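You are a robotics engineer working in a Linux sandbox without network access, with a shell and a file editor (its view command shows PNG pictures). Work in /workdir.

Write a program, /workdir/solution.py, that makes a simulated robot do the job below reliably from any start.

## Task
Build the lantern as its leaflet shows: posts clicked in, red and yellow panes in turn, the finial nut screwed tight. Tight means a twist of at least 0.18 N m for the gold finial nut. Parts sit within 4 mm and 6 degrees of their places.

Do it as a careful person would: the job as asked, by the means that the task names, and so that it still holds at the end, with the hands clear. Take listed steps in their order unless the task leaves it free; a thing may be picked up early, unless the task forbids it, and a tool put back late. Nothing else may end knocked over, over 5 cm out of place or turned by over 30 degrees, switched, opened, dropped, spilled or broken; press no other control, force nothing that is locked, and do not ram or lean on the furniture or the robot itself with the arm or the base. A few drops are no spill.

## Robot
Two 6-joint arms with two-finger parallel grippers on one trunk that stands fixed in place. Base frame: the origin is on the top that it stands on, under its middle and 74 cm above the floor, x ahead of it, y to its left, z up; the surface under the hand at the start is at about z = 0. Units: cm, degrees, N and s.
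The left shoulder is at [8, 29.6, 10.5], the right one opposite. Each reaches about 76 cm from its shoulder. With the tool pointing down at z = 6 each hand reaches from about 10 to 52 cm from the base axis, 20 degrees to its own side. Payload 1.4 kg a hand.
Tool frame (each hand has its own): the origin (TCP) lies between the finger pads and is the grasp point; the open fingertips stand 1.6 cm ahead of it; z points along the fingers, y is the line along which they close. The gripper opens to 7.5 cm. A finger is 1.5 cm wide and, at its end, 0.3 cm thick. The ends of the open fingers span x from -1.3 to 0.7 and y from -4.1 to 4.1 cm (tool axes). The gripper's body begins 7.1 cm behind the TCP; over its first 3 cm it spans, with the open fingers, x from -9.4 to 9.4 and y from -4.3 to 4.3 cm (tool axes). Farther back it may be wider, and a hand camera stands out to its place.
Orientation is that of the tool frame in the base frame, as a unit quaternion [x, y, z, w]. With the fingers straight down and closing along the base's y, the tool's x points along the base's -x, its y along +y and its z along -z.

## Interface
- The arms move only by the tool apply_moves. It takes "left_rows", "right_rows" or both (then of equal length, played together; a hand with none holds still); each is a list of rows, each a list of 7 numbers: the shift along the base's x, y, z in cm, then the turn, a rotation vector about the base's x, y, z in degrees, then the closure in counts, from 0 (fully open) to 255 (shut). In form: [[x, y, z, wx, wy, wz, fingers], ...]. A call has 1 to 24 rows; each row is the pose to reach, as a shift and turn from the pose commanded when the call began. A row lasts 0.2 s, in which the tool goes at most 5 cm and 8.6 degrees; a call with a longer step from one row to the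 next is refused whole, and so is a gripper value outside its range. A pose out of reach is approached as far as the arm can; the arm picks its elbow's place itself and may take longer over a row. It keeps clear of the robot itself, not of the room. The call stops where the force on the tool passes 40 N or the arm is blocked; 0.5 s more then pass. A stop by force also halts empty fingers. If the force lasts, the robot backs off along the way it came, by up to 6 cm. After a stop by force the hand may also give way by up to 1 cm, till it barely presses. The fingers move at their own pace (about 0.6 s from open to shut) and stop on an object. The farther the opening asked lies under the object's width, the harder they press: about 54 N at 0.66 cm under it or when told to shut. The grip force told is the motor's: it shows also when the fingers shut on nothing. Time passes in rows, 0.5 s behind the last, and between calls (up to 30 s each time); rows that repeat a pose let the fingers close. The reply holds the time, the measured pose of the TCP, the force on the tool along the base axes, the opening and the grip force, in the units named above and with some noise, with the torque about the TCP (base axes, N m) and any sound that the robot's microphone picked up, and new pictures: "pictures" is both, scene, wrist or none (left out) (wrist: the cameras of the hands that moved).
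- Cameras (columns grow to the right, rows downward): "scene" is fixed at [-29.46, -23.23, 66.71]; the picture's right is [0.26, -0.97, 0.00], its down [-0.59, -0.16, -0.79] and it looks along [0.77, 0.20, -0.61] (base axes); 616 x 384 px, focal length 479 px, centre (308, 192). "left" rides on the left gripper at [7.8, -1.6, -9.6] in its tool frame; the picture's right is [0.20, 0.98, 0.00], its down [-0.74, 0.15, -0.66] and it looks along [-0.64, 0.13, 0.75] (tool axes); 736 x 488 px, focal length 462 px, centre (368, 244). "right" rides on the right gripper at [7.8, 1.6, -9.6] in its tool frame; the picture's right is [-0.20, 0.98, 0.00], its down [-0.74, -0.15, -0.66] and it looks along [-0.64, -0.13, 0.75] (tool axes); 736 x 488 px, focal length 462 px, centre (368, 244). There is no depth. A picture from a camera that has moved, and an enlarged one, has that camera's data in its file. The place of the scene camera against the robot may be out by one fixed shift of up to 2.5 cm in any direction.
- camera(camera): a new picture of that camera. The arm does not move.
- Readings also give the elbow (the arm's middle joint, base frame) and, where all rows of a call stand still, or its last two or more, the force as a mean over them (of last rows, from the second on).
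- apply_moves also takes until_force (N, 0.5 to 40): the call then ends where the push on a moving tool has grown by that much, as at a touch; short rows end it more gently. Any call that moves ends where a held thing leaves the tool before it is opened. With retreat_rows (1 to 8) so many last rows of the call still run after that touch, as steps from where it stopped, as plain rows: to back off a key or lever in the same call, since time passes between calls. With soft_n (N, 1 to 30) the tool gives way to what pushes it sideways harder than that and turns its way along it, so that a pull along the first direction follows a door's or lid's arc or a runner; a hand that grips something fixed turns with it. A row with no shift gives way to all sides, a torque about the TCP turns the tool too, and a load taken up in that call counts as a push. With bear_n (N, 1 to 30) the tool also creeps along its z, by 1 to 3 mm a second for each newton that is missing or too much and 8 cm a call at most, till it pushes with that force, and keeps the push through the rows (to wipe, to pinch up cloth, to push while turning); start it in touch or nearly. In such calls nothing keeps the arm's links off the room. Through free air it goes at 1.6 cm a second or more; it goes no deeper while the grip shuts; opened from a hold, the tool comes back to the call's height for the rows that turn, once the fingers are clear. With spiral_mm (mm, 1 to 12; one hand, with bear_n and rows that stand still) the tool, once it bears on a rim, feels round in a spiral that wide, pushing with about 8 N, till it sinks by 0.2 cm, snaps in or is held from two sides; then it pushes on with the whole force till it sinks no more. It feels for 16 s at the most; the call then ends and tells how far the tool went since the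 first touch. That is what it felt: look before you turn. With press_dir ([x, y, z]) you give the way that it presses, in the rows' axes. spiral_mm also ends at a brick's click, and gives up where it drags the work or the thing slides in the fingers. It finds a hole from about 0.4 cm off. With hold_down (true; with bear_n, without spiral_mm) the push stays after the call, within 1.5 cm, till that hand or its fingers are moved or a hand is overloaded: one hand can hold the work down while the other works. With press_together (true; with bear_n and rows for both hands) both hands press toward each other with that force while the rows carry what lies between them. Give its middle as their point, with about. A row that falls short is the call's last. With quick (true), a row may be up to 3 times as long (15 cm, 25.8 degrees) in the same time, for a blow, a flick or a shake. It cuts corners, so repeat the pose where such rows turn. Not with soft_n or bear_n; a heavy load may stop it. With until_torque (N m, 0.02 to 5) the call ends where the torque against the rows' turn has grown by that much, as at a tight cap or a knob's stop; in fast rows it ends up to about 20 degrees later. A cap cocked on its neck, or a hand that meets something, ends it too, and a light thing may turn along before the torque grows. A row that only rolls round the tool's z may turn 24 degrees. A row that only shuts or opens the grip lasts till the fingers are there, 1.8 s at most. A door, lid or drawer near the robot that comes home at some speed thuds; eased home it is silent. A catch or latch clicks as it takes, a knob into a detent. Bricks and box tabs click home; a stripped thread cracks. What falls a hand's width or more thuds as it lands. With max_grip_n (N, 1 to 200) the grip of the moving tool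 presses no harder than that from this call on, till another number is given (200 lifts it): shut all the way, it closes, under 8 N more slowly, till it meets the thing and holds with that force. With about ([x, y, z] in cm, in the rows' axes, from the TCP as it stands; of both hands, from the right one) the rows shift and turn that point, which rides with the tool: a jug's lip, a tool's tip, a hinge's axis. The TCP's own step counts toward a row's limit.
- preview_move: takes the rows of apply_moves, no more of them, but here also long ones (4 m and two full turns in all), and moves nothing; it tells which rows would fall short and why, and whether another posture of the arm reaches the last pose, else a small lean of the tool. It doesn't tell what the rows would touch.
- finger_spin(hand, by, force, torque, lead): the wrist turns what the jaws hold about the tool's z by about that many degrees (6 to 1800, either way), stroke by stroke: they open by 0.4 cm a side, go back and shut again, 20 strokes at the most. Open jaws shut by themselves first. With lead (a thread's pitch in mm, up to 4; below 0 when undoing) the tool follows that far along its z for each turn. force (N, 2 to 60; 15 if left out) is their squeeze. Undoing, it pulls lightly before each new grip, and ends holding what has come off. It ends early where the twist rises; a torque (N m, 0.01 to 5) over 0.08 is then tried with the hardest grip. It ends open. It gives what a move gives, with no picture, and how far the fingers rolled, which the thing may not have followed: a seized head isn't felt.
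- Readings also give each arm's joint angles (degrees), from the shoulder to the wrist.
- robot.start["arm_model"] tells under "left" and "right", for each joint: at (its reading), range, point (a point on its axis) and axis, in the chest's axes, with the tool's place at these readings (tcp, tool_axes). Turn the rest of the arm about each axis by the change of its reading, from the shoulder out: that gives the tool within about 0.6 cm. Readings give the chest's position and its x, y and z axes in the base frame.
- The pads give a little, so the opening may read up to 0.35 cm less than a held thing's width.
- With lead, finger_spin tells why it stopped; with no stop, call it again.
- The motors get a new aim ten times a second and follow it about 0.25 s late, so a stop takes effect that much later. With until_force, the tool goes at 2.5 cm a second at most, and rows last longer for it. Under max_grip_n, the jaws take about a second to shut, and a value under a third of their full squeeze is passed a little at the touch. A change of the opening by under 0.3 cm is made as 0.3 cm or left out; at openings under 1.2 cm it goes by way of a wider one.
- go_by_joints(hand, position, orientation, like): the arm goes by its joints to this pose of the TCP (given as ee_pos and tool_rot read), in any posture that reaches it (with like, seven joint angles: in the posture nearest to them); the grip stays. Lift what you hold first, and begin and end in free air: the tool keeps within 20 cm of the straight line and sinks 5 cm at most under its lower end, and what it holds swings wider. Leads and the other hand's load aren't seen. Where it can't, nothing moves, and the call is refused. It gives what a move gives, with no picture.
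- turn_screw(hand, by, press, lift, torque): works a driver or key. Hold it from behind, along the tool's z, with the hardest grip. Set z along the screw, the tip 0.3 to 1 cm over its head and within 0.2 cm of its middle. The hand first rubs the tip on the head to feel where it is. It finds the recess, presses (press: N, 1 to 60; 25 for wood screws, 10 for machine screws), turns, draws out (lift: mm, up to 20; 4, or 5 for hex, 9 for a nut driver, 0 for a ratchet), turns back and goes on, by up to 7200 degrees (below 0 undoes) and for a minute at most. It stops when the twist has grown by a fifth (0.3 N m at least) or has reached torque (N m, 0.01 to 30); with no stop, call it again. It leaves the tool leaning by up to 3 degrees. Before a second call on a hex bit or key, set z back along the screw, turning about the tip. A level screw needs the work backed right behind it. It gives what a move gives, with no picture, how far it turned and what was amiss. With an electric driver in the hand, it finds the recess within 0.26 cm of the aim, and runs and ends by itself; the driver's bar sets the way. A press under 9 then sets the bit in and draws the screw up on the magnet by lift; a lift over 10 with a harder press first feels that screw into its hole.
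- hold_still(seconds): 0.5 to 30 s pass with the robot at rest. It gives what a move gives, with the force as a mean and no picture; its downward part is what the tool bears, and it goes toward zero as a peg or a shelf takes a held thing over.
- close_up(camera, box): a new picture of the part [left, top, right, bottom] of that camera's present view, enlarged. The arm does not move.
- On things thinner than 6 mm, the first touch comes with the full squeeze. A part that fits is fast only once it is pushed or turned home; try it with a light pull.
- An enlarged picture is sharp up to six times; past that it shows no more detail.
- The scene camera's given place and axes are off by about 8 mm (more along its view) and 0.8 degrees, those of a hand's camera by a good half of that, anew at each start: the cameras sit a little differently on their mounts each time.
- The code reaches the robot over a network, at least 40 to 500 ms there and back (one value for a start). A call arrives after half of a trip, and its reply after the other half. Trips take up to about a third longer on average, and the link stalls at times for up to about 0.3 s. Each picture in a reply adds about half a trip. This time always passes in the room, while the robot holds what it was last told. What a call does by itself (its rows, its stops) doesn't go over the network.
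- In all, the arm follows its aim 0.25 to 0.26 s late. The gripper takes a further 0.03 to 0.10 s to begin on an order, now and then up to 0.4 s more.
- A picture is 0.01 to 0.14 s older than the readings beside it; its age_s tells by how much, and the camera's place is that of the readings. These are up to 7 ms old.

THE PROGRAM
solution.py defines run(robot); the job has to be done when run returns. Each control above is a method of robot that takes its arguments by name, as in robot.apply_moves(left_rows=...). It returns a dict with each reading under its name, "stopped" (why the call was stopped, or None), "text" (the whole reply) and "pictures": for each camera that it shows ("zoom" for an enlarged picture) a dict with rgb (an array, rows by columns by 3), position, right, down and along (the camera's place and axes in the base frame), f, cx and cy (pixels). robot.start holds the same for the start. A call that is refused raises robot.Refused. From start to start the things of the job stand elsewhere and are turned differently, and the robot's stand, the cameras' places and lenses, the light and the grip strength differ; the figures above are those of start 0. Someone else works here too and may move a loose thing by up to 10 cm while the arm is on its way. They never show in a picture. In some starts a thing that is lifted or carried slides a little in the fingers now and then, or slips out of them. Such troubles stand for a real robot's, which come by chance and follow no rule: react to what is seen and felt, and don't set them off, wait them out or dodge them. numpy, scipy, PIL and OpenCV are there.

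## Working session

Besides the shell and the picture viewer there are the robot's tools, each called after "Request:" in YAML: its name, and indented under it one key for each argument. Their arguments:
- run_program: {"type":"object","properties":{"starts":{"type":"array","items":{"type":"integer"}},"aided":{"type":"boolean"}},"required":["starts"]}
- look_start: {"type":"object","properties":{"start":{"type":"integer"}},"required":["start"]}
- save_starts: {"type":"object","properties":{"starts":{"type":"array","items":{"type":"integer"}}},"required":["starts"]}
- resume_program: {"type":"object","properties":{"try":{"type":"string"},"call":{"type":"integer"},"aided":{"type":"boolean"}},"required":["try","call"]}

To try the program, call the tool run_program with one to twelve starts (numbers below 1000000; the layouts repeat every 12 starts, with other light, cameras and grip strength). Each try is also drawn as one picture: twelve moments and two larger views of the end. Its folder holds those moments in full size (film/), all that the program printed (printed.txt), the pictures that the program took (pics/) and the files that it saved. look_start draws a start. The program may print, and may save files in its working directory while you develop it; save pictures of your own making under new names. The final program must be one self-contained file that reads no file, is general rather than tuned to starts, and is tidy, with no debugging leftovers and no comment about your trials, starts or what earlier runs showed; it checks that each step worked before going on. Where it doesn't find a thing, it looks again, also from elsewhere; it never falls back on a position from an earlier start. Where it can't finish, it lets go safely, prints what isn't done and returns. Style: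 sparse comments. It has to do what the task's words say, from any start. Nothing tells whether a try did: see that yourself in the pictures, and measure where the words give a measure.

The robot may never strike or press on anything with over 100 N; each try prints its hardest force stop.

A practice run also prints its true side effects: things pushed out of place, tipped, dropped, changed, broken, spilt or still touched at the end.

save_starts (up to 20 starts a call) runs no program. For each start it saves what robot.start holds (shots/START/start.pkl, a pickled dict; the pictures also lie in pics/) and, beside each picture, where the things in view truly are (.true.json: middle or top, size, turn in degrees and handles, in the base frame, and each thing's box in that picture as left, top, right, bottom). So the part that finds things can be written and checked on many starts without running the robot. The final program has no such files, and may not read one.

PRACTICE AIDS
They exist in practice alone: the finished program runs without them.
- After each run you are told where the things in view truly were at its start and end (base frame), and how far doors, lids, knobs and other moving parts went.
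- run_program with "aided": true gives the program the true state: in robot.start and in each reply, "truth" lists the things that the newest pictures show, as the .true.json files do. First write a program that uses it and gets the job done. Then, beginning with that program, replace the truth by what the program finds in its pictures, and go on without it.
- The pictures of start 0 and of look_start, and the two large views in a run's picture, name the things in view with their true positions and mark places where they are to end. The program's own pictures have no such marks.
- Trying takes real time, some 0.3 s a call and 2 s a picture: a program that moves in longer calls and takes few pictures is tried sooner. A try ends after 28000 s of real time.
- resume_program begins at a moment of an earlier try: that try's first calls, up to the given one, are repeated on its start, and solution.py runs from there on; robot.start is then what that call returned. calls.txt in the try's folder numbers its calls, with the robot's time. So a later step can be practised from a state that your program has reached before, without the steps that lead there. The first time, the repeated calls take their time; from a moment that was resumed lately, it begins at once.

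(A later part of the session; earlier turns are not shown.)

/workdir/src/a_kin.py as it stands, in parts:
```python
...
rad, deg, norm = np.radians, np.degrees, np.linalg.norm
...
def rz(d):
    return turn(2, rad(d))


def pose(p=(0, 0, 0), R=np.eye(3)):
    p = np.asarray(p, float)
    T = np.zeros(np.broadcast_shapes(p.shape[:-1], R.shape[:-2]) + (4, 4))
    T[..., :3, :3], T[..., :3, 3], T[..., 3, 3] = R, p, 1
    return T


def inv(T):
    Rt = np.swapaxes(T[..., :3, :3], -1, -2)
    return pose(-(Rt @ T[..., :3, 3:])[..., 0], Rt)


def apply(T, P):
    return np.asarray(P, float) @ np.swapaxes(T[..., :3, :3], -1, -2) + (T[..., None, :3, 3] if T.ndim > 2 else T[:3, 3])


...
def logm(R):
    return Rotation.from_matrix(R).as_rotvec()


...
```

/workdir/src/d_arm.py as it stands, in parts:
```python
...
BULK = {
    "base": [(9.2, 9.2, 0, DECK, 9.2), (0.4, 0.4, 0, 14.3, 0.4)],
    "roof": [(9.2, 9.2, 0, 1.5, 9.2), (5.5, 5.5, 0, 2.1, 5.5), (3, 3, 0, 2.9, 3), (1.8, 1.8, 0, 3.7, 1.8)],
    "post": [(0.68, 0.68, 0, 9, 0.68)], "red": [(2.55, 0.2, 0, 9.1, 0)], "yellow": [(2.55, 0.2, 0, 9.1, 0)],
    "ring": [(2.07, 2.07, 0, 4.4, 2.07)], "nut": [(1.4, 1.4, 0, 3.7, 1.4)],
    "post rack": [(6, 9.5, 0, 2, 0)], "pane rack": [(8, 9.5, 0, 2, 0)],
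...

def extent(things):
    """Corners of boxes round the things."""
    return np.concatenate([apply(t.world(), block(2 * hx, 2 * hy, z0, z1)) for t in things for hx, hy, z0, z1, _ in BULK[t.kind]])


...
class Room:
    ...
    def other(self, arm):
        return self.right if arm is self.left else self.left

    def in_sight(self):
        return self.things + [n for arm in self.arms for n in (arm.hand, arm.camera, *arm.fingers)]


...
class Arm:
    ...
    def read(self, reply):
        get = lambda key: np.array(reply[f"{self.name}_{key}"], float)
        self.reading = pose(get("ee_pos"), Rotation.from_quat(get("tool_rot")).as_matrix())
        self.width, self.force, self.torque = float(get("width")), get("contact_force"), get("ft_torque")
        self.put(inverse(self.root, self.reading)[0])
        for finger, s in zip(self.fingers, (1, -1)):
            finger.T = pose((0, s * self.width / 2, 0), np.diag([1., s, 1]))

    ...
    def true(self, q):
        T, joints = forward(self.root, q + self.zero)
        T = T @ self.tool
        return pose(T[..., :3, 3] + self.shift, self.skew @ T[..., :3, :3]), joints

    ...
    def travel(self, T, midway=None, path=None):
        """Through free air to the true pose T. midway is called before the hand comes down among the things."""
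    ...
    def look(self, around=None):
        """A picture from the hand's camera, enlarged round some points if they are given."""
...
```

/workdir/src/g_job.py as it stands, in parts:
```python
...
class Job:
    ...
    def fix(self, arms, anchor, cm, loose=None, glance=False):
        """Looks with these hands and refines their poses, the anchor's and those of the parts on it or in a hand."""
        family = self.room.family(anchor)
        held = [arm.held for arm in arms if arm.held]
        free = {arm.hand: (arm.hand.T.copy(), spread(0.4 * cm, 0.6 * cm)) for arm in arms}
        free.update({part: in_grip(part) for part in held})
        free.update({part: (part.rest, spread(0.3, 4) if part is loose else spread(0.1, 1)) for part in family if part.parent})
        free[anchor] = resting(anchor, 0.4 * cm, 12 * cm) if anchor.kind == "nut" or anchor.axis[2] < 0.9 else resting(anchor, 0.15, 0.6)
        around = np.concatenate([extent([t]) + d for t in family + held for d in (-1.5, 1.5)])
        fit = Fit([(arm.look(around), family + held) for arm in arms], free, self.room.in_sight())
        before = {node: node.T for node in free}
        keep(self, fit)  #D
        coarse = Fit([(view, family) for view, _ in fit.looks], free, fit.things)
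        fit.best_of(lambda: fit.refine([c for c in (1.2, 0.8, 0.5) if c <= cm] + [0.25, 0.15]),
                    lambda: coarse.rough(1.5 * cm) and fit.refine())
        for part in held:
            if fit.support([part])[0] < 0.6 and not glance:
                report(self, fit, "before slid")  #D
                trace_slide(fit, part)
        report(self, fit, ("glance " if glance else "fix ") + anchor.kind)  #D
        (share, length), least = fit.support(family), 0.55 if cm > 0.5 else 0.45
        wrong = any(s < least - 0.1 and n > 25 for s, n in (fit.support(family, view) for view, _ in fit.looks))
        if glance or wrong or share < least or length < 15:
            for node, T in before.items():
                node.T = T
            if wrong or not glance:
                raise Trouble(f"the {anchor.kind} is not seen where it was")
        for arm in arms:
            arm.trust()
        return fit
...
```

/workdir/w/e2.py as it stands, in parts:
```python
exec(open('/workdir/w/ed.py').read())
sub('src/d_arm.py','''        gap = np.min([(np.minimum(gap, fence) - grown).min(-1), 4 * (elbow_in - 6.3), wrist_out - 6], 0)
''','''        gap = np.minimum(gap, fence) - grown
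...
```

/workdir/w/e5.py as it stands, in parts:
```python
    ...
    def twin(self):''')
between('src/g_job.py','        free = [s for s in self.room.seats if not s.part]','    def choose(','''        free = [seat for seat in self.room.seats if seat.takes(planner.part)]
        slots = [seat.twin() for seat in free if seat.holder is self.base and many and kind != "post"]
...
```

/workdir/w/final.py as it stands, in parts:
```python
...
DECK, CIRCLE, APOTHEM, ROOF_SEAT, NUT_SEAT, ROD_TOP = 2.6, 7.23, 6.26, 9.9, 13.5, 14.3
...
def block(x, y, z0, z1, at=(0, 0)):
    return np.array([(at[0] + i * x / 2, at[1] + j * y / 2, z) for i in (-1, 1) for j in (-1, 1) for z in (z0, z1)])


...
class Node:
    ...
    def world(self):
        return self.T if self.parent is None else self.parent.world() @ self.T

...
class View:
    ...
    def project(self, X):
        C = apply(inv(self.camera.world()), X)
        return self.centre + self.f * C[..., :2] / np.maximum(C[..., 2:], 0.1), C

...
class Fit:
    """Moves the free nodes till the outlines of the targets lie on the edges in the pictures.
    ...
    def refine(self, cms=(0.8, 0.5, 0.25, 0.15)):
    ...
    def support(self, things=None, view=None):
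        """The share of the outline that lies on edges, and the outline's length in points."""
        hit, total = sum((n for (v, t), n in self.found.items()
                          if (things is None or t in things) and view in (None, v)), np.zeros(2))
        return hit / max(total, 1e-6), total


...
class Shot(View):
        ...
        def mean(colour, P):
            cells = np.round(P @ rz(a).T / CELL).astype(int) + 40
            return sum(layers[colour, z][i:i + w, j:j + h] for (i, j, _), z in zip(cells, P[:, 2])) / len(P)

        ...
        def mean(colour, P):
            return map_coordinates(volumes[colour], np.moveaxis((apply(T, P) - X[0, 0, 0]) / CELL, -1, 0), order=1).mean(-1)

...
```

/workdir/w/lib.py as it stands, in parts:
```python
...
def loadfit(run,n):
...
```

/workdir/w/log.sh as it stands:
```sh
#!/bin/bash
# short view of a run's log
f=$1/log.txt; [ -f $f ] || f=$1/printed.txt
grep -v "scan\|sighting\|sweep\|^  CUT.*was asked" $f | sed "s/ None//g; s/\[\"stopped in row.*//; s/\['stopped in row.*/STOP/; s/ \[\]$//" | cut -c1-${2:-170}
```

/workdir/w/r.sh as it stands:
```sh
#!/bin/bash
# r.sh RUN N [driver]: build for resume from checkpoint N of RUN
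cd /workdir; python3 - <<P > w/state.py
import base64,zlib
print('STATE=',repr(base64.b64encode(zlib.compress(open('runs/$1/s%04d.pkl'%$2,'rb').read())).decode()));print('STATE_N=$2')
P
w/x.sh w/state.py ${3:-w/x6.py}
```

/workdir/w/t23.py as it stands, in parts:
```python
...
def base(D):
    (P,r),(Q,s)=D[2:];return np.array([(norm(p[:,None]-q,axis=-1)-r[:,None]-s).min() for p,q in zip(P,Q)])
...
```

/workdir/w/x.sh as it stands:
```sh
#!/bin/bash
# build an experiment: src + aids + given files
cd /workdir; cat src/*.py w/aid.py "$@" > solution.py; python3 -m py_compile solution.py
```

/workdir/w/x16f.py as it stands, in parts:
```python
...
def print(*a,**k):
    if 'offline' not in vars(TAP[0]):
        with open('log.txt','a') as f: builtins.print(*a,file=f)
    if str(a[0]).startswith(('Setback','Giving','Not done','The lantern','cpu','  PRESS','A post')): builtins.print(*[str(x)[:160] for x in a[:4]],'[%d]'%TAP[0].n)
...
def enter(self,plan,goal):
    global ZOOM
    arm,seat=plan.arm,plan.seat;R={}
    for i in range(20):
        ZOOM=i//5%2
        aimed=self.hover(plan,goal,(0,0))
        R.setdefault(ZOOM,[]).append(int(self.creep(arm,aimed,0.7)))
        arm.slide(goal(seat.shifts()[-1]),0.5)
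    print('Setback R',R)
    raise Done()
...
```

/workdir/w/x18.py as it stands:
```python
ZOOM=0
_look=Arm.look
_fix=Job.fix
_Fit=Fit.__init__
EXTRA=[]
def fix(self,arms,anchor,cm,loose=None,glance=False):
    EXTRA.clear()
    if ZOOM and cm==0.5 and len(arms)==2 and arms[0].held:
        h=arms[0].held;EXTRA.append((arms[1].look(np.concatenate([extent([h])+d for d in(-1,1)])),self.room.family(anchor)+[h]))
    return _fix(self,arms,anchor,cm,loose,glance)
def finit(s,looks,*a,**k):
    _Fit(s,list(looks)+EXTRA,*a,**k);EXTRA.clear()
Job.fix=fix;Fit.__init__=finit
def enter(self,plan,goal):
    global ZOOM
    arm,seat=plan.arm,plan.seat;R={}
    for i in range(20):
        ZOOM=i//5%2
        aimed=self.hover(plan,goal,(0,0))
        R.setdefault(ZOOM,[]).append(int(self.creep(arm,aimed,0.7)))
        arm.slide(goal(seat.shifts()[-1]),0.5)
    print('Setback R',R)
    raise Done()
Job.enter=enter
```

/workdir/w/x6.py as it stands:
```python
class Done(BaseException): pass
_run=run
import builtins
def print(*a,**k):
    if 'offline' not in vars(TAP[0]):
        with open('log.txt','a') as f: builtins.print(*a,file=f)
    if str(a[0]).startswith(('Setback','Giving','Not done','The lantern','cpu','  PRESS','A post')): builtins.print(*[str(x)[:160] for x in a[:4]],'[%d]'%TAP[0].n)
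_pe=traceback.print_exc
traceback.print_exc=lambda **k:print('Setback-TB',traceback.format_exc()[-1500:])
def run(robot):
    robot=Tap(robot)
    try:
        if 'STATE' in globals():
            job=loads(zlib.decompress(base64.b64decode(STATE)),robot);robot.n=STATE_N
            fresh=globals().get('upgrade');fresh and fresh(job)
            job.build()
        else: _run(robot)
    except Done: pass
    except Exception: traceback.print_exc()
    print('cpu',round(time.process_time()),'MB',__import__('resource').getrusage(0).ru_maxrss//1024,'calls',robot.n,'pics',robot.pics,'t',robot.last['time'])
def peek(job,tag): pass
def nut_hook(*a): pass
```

Request:
resume_program:
  try: "052_start351"
  call: 284

```text
start 351: the program ran to its end; ended at 640 s after 274 calls; force stops 0; side effects: lamp pane is still touched; picture: runs/054_start351/film.png
truly, at the start (base frame, cm): lantern base middle [27.0, -8.0, 7.2], turned -124.0 degrees; red lantern pane middle [34.3, -26.3, 5.1], turned -93.0 degrees; yellow lantern pane middle [33.9, -34.9, 5.1], turned -93.0 degrees; red lantern pane middle [41.4, -35.3, 5.1], turned -93.0 degrees; yellow lantern pane middle [41.8, -26.7, 5.1], turned -93.0 degrees; red lantern pane middle [49.2, -27.0, 5.1], turned -93.0 degrees; yellow lantern pane middle [48.8, -35.6, 5.1], turned -93.0 degrees; ring light middle [51.3, 6.1, 2.2], turned 27.0 degrees; lantern roof middle [53.0, -11.0, 1.9], turned -90.0 degrees; lantern post middle [23.5, 23.6, 5.3], turned -85.0 degrees; lantern post middle [24.1, 16.7, 5.3], turned -85.0 degrees; lantern post middle [30.5, 24.2, 5.3], turned -85.0 degrees; lantern post middle [31.1, 17.2, 5.3], turned -85.0 degrees; lantern post middle [37.5, 24.8, 5.3], turned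 -85.0 degrees; lantern post middle [38.0, 17.8, 5.3], turned -85.0 degrees; gold finial nut middle [49.2, 13.9, 1.3], turned 10.0 degrees
truly, at the end (base frame, cm): lantern base middle [27.1, -8.0, 7.2], turned -124.0 degrees; red lantern pane middle [21.3, -10.7, 7.5], turned -65.0 degrees; yellow lantern pane middle [33.9, -34.9, 5.1], turned -93.0 degrees; red lantern pane middle [41.4, -35.3, 5.1], turned -93.0 degrees; yellow lantern pane middle [41.8, -26.7, 5.1], turned -93.0 degrees; red lantern pane middle [49.2, -27.0, 5.1], turned -93.0 degrees; yellow lantern pane middle [48.8, -35.6, 5.1], turned -93.0 degrees; ring light middle [27.1, -8.0, 4.8], turned -14.0 degrees; lantern roof middle [53.0, -11.0, 1.9], turned -90.0 degrees; lantern post middle [34.2, -8.5, 5.9], turned -136.0 degrees; lantern post middle [30.2, -14.5, 5.9], turned -115.0 degrees; lantern post middle [19.9, -7.4, 5.9], turned -144.0 degrees; lantern post middle [23.0, -13.9, 5.9], turned -144.0 degrees; lantern post middle [23.9, -1.5, 5.9], turned -143.0 degrees; lantern post middle [31.1, -2.0, 5.9], turned -117.0 degrees; post holder middle [30.8, 20.7, 1.0], turned -85.0 degrees
Setback R {0: [1, 1, 1, 1, 1, 1, 1, 1, 1, 1], 1: [1, 1, 1, 1, 1, 1, 1, 1, 1, 0]} [558]
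cpu 14 MB 155 [558]
```

```bash
cd /workdir && w/log.sh runs/054_start351 170 | head -16; R=runs/052_start351; cat > w/t78.py <<'E'
import sys
sys.path.insert(0,'w')
exec(open('w/lib.py').read())
run=sys.argv[1];tiles=[]
for n in map(int,sys.argv[2:]):
    fit,_=loadfit(run,n);fit.refine([0.5,0.25,0.15])
    v=fit.looks[1][0];base=[t for t in fit.looks[1][1] if t.kind=='base'][0];held=[t for t in fit.looks[1][1] if t.parent is not None and t.parent.kind=='palm'][0]
    slots=[pose(R=rz(a))@pose((APOTHEM,0,DECK),rz(90)) for a in range(30,360,60)]
    S=min(slots,key=lambda T:norm((base.world()@T)[:3,3]-held.place))
    loc=inv(base.world()@S)@held.world();print(n,loc[:3,3].round(2),deg(logm(loc[:3,:3])).round(1),(apply(loc,(0,0,9))).round(2))
    r=np.array([(-2.64,-.255,0),(2.64,-.255,0),(2.64,.255,0),(-2.64,.255,0)]);f=np.array([(-2.53,s*.195,0) for s in(1,)]+[(2.53,.195,0),(2.53,.195,9.1),(-2.53,.195,9.1)])
    a=v.project(apply(base.world()@S,r))[0];b=v.project(apply(held.world(),f))[0];b2=v.project(apply(held.world(),f*(1,-1,1)))[0];c=b.mean(0).astype(int);k=5
    im=cv2.resize(np.uint8(255*(np.clip(v.rgb[c[1]-75:c[1]+75,c[0]-75:c[0]+75],0,255)/255)**.6),None,fx=k,fy=k,interpolation=cv2.INTER_CUBIC)
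    for P,col in((a,(0,255,0)),(b,(0,255,255)),(b2,(0,255,255))): cv2.polylines(im,[np.round(((P-c+(75,75))+.5)*k-.5).astype(np.int32)],True,col,1)
    tiles.append(im)
Image.fromarray(np.hstack(tiles)).save('/tmp/m.png')
E
python3 w/t78.py $R 307 357
```

```text
CHECKPOINT 284 t=405
RED  [ 22.4 -10.4   1.1] 9.0 right lean 10.0 10.0
  [289] fix pane rack: 1.00:51 all 0.97:219 palm(2.8,0.2) pane rack(0.2,0.1)
  [292] fix pane rack: 1.00:56 all 0.98:258 palm(1.1,0.1) pane rack(0.6,0.2)
  [295] closed right lag [-0.8  0.3 -0.2] F [-0.9 -1.   0. ] tq [ 0.03 -0.03  0.02] w 0.3
  watch 522 13.3 [[38. 17. 22.]] [-33.  -1.  95.  61. -39.  89.]
  [300] fix base: 0.92:223/0.97:79 all 0.94:586 | 0.98:101/1.00:39 all 0.95:342 palm(2.0,0.8) palm(4.4,0.2) red(0.8,0.5) base(0.1,0.3)
  [306] fix base: 0.87:257/0.89:37 all 0.89:619 | 0.99:82/0.79:27 all 0.91:291 palm(0.6,0.2) palm(0.5,0.2) red(1.4,0.8) base(0.3,0.1)
  miss [0.11 0.77]
  [312] creep 0.7 at [-0.05  0.07  0.82] right lag [-0.9 -1.2  2.2] F [-1.3 -1.   1.2] tq [-0.06  0.03  0.  ] w 0.3
  [315] fix base: 0.88:240/0.91:52 all 0.92:615 | 0.98:83/0.74:34 all 0.91:295 palm(0.6,0.2) palm(0.5,0.1) red(1.4,0.8) base(0.1,0.1)
  miss [0.12 1.06]
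  [326] creep 0.7 at [ 0.05 -0.03  0.73] right lag [-0.4 -2.7  1.8] F [ 0.7 -0.9 -0.1] tq [-0.09 -0.03  0.04] w 0.3
  [329] fix base: 0.89:250/0.92:50 all 0.90:621 | 0.98:82/0.98:47 all 0.95:311 palm(0.7,0.2) palm(0.4,0.1) red(0.9,0.5) base(0.2,0.0)
  miss [0.15 0.73]
  [337] creep 0.7 at [ 0.06 -0.14  0.72] right lag [ 0.3 -2.8  2. ] F [-0.7 -0.8  0.2] tq [-0.06  0.    0.  ] w 0.3
307 [0.25 0.   0.31] [   2.6   -0.2 -179.6] [-0.01  0.03  9.3 ]
357 [ 0.2  -0.05  0.35] [ -1.5  -0.1 180. ] [ 0.04 -0.06  9.35]
```

View /tmp/m.png

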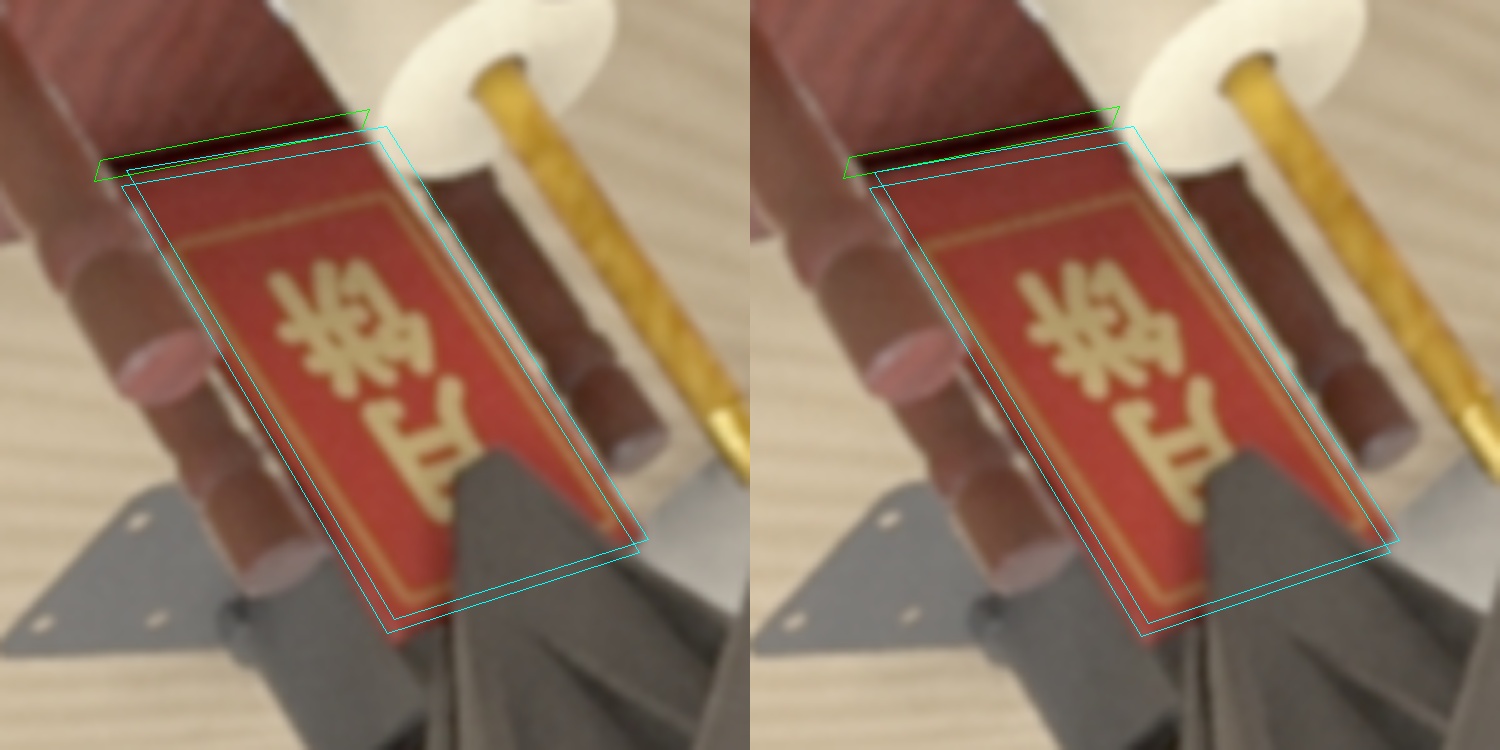

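```bash
cd /workdir && cat >> w/x18.py <<'E'
def watch(self,arm,anchor,points,poses):
    o=self.room.other(arm);o.travel(o.true(rad([-25,-9,103,61,-40,111]))[0]);return True
Job.watch=watch
E
sed -i 's/ZOOM=i\/\/5%2/ZOOM=i\/\/4%2/; s/range(20)/range(24)/' w/x18.py; cat w/x6.py w/x18.py > w/x16f.py; w/r.sh 052_start351 284 w/x16f.py; sed -n '/^class Fit/,$p' src/c_vision.py
```

```text
class Fit:
    """Moves the free nodes till the outlines of the targets lie on the edges in the pictures.

    looks: (view, targets) pairs. free: for each node its expected pose and the information on it.
    """

    def __init__(self, looks, free, things):
        self.looks, self.free, self.things = looks, free, things
        self.nodes = list(free)

    def outlines(self, gap):
        found = [Outline(view, targets, self.things, gap) for view, targets in self.looks if targets]
        return [o for o in found if len(o.uv)]

    def slopes(self, o, normal):
        """Pixel positions, and how their offsets along the normal change with each free node."""
        X = o.points()
        uv, C = o.view.project(X)
        g = np.c_[normal, -(normal * C[:, :2]).sum(1) / C[:, 2]] * (o.view.f / C[:, 2:]) @ o.view.camera.world()[:3, :3].T
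        J = np.zeros((len(X), len(self.nodes), 6))
        cameras = o.view.camera.chain()
        for i, node in enumerate(self.nodes):
            sign = np.array([node in t.chain() for t in o.targets], float)[o.who] - (node in cameras)
            if sign.any():
                T = node.world()
                J[:, i] = sign[:, None] * np.c_[g @ T[:3, :3], np.cross(X - T[:3, 3], g) @ T[:3, :3]]
        return uv, J.reshape(len(X), -1)

    def step(self, terms):
        n = 6 * len(self.nodes)
        H, b = np.zeros((n, n)), np.zeros(n)
        for i, node in enumerate(self.nodes):
            T0, info = self.free[node]
            s = slice(6 * i, 6 * i + 6)
            D = inv(T0) @ node.T
            A = np.eye(6)
            A[:3, :3] = D[:3, :3]
            A[3:, 3:] = expm(logm(D[:3, :3]) / 2)
            H[s, s], b[s] = A.T @ info @ A, -A.T @ info @ twist_of(D)
        for J, miss, w in terms:
            H += J.T @ (J * w[:, None])
            b += J.T @ (w * miss)
        for node, d in zip(self.nodes, np.linalg.solve(H, b).reshape(-1, 6)):
            node.T = node.T @ pose(d[:3], expm(d[3:]))

    def share(self, o):
        """Weights such that a long outline does not count as endless evidence."""
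        total = np.bincount(o.who, o.weight, len(o.targets))
        most = np.array([120 if t.kind == "base" else 40 for t in o.targets])
        return o.weight * np.minimum(1, most / np.maximum(total, 1))[o.who]

    def rough(self, cm):
        """Slides each view's outlines as a whole onto the picture."""
        jobs = [(o, o.uv + o.best_shift(np.clip(cm * o.view.f / np.median(o.depth), 8, 200))[0])
                for o in self.outlines(10.0)]
        for _ in range(3):
            terms = []
            for o, goal in jobs:
                for axis in np.eye(2):
                    uv, J = self.slopes(o, np.tile(axis, (len(goal), 1)))
                    terms.append((J, (goal - uv) @ axis, self.share(o) / (o.view.f / 15) ** 2))
            self.step(terms)
        return self

    def refine(self, cms=(0.8, 0.5, 0.25, 0.15)):
        for cm in cms:
            jobs = []
            for o in self.outlines(7.0 if cm > 0.3 else 5.0):
                scale = o.view.f / o.depth
                reach = int(np.clip(cm * np.median(scale), 4, 60))
                offset, value = o.search(reach)
                jobs.append((o, offset + (o.uv * o.normal).sum(1)[:, None], value, reach, np.hypot(0.5, 0.02 * scale)))
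            for shrink in (0.6, 0.4, 0.3, 0.2):
                terms = []
                for o, goal, value, reach, noise in jobs:
                    uv, J = self.slopes(o, o.normal)
                    miss = goal - (uv * o.normal).sum(1)[:, None]
                    width = np.maximum(shrink * reach, 1.5 * noise)[:, None]
                    like = value / (1 + (miss / width) ** 2) ** 2
                    k = np.argmax(like, 1)[:, None]
                    miss, like = np.take_along_axis(miss, k, 1)[:, 0], np.take_along_axis(like, k, 1)[:, 0]
                    terms.append((J, miss, self.share(o) * like * (1.5 / width[:, 0]) ** 2))
                self.step(terms)
        self.found = {}
        for o, goal, value, reach, noise in jobs:
            miss = goal - (o.view.project(o.points())[0] * o.normal).sum(1)[:, None]
            hit = ((np.abs(miss) < 2.5 * noise[:, None]) & (value > 0.25)).any(1)
            weight = o.weight * np.minimum(norm(o.contrast, axis=1) / 0.3, 1)
            for k, thing in enumerate(o.targets):
                self.found[o.view, thing] = np.array([weight[(o.who == k) & hit].sum(), weight[o.who == k].sum()])
        self.jobs = jobs
        return self

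    def best_of(self, *methods):
        """Runs each method from the present poses, and keeps the result that the pictures support best."""
        start, tried = [node.T for node in self.nodes], []
        for method in methods:
            for node, T in zip(self.nodes, start):
                node.T = T
            method()
            share, length = self.support()
            tried.append((share * length / (length + 8), [node.T for node in self.nodes], self.found, self.jobs))
        _, poses, self.found, self.jobs = max(tried, key=lambda trial: trial[0])
        for node, T in zip(self.nodes, poses):
            node.T = T

    def support(self, things=None, view=None):
        """The share of the outline that lies on edges, and the outline's length in points."""
        hit, total = sum((n for (v, t), n in self.found.items()
                          if (things is None or t in things) and view in (None, v)), np.zeros(2))
        return hit / max(total, 1e-6), total
```

Request:
resume_program:
  try: "052_start351"
  call: 284

```text
start 351: the program ran to its end; ended at 699 s after 349 calls; force stops 0; side effects: lamp pane is still touched; picture: runs/055_start351/film.png
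truly, at the start (base frame, cm): lantern base middle [27.0, -8.0, 7.2], turned -124.0 degrees; red lantern pane middle [34.3, -26.3, 5.1], turned -93.0 degrees; yellow lantern pane middle [33.9, -34.9, 5.1], turned -93.0 degrees; red lantern pane middle [41.4, -35.3, 5.1], turned -93.0 degrees; yellow lantern pane middle [41.8, -26.7, 5.1], turned -93.0 degrees; red lantern pane middle [49.2, -27.0, 5.1], turned -93.0 degrees; yellow lantern pane middle [48.8, -35.6, 5.1], turned -93.0 degrees; ring light middle [51.3, 6.1, 2.2], turned 27.0 degrees; lantern roof middle [53.0, -11.0, 1.9], turned -90.0 degrees; lantern post middle [23.5, 23.6, 5.3], turned -85.0 degrees; lantern post middle [24.1, 16.7, 5.3], turned -85.0 degrees; lantern post middle [30.5, 24.2, 5.3], turned -85.0 degrees; lantern post middle [31.1, 17.2, 5.3], turned -85.0 degrees; lantern post middle [37.5, 24.8, 5.3], turned -85.0 degrees; lantern post middle [38.0, 17.8, 5.3], turned -85.0 degrees; gold finial nut middle [49.2, 13.9, 1.3], turned 10.0 degrees
truly, at the end (base frame, cm): lantern base middle [27.1, -8.0, 7.2], turned -124.0 degrees; red lantern pane middle [21.5, -10.7, 7.5], turned -65.0 degrees; yellow lantern pane middle [33.9, -34.9, 5.1], turned -93.0 degrees; red lantern pane middle [41.4, -35.3, 5.1], turned -93.0 degrees; yellow lantern pane middle [41.8, -26.7, 5.1], turned -93.0 degrees; red lantern pane middle [49.2, -27.0, 5.1], turned -93.0 degrees; yellow lantern pane middle [48.8, -35.6, 5.1], turned -93.0 degrees; ring light middle [27.1, -8.0, 4.8], turned -14.0 degrees; lantern roof middle [53.0, -11.0, 1.9], turned -90.0 degrees; lantern post middle [34.2, -8.5, 5.9], turned -136.0 degrees; lantern post middle [30.2, -14.5, 5.9], turned -115.0 degrees;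 lantern post middle [19.9, -7.4, 5.9], turned -144.0 degrees; lantern post middle [23.0, -13.9, 5.9], turned -144.0 degrees; lantern post middle [24.0, -1.5, 5.9], turned -143.0 degrees; lantern post middle [31.1, -2.0, 5.9], turned -117.0 degrees; post holder middle [30.8, 20.7, 1.0], turned -85.0 degrees
Setback R {0: [0, 0, 0, 0, 1, 0, 0, 0, 0, 0, 0, 1], 1: [1, 1, 1, 1, 1, 1, 1, 1, 1, 1, 1, 1]} [633]
cpu 18 MB 155 [633]
```

```bash
cd /workdir && w/log.sh runs/055_start351 200 | grep "fix base" | sed -n 5,12p; python3 - <<'E'
import sys
sys.path.insert(0,'w'); from ed import *
f='src/g_job.py'
sub(f,'''        around = np.concatenate([extent([t]) + d for t in family + held for d in (-1.5, 1.5)])
        fit = Fit([(arm.look(around), family + held) for arm in arms], free, self.room.in_sight())
''','''        views = [arm.look(extent(family + held, 1.5)) for arm in arms]
        close = [arm.look(extent(held, 1)) for arm in arms if held and not arm.held and cm <= 0.5]
        fit = Fit([(view, family + held) for view in views + close], free, self.room.in_sight())
''')
sub(f,'''coarse = Fit([(view, family) for view, _ in fit.looks], free, fit.things)''','''coarse = Fit([(view, family) for view in views], free, fit.things)''')
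sub(f,'''(fit.support(family, view) for view, _ in fit.looks))''','''(fit.support(family, view) for view in views))''')
sub('src/d_arm.py','''def extent(things):
    """Corners of boxes round the things."""
    return np.concatenate([apply(t.world(), block(2 * hx, 2 * hy, z0, z1)) for t in things for hx, hy, z0, z1, _ in BULK[t.kind]])
''','''def extent(things, margin=0):
    """Corners of boxes round the things."""
    return np.concatenate([apply(t.world(), block(2 * (hx + margin), 2 * (hy + margin), z0 - margin, z1 + margin))
                           for t in things for hx, hy, z0, z1, _ in BULK[t.kind]])
''')
E
grep -n "extent(" src/*.py | cut -c1-150
```

```text
  [341] fix base: 0.87:253/0.89:36 all 0.89:612 | 1.00:133/1.00:36 all 0.94:391 palm(0.6,0.1) palm(0.4,0.0) red(0.7,0.4) base(0.2,0.1)
  [352] fix base: 0.89:242/0.89:54 all 0.90:620 | 1.00:134/1.00:17 all 0.92:382 | 0.98:218/0.99:127 all 0.88:699 palm(1.0,0.1) palm(0.4,0.0) red(3.4,2.2) base(0.3,0.0)
  [356] fix base: 0.88:256/0.94:49 all 0.89:627 | 0.99:134/1.00:36 all 0.94:393 | 0.99:188/0.99:146 all 0.92:632 palm(0.9,0.2) palm(0.5,0.1) red(0.4,0.2) base(0.3,0.1)
  [369] fix base: 0.89:257/0.90:38 all 0.89:619 | 0.98:134/0.69:32 all 0.91:386 | 1.00:185/0.93:102 all 0.89:588 palm(0.9,0.1) palm(0.5,0.1) red(0.1,0.1) base(0.2,0.1)
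  [380] fix base: 0.87:255/0.92:47 all 0.88:622 | 0.98:134/1.00:37 all 0.94:394 | 0.99:187/0.99:145 all 0.92:628 palm(0.8,0.1) palm(0.3,0.0) red(0.1,0.1) base(0.3,0.0)
  [396] fix base: 0.88:255/0.89:36 all 0.90:609 | 0.99:134/0.64:16 all 0.91:372 | 0.99:218/0.99:111 all 0.90:652 palm(0.8,0.2) palm(0.4,0.2) red(0.4,0.2) base(0.3,0.1)
  [408] fix base: 0.90:258/0.86:34 all 0.91:614 | 0.98:134/1.00:35 all 0.95:387 palm(0.9,0.2) palm(0.5,0.1) red(1.8,1.2) base(0.3,0.1)
  [422] fix base: 0.88:257/0.92:52 all 0.89:633 | 0.99:135/0.97:32 all 0.93:383 palm(0.3,0.2) palm(0.2,0.1) red(0.7,0.7) base(0.1,0.1)
src/d_arm.py:44:def extent(things, margin=0):
src/d_arm.py:192:                E = extent([thing])
src/e_plan.py:191:        gap = np.min([gap_to(t, P) - 2 * (extent([t])[:, 2].max() > 5) for t in room.obstacles() if t is not self.part], 0)
src/g_job.py:50:        views = [arm.look(extent(family + held, 1.5)) for arm in arms]
src/g_job.py:51:        close = [arm.look(extent(held, 1)) for arm in arms if held and not arm.held and cm <= 0.5]
src/g_job.py:76:        return lambda: arm.sees(arm.hand.T, extent([anchor])).any() and self.fix([arm], anchor, 1.2, glance=True)
```

```bash
cd /workdir && w/x.sh w/x6.py
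```

```text
(no output)
```

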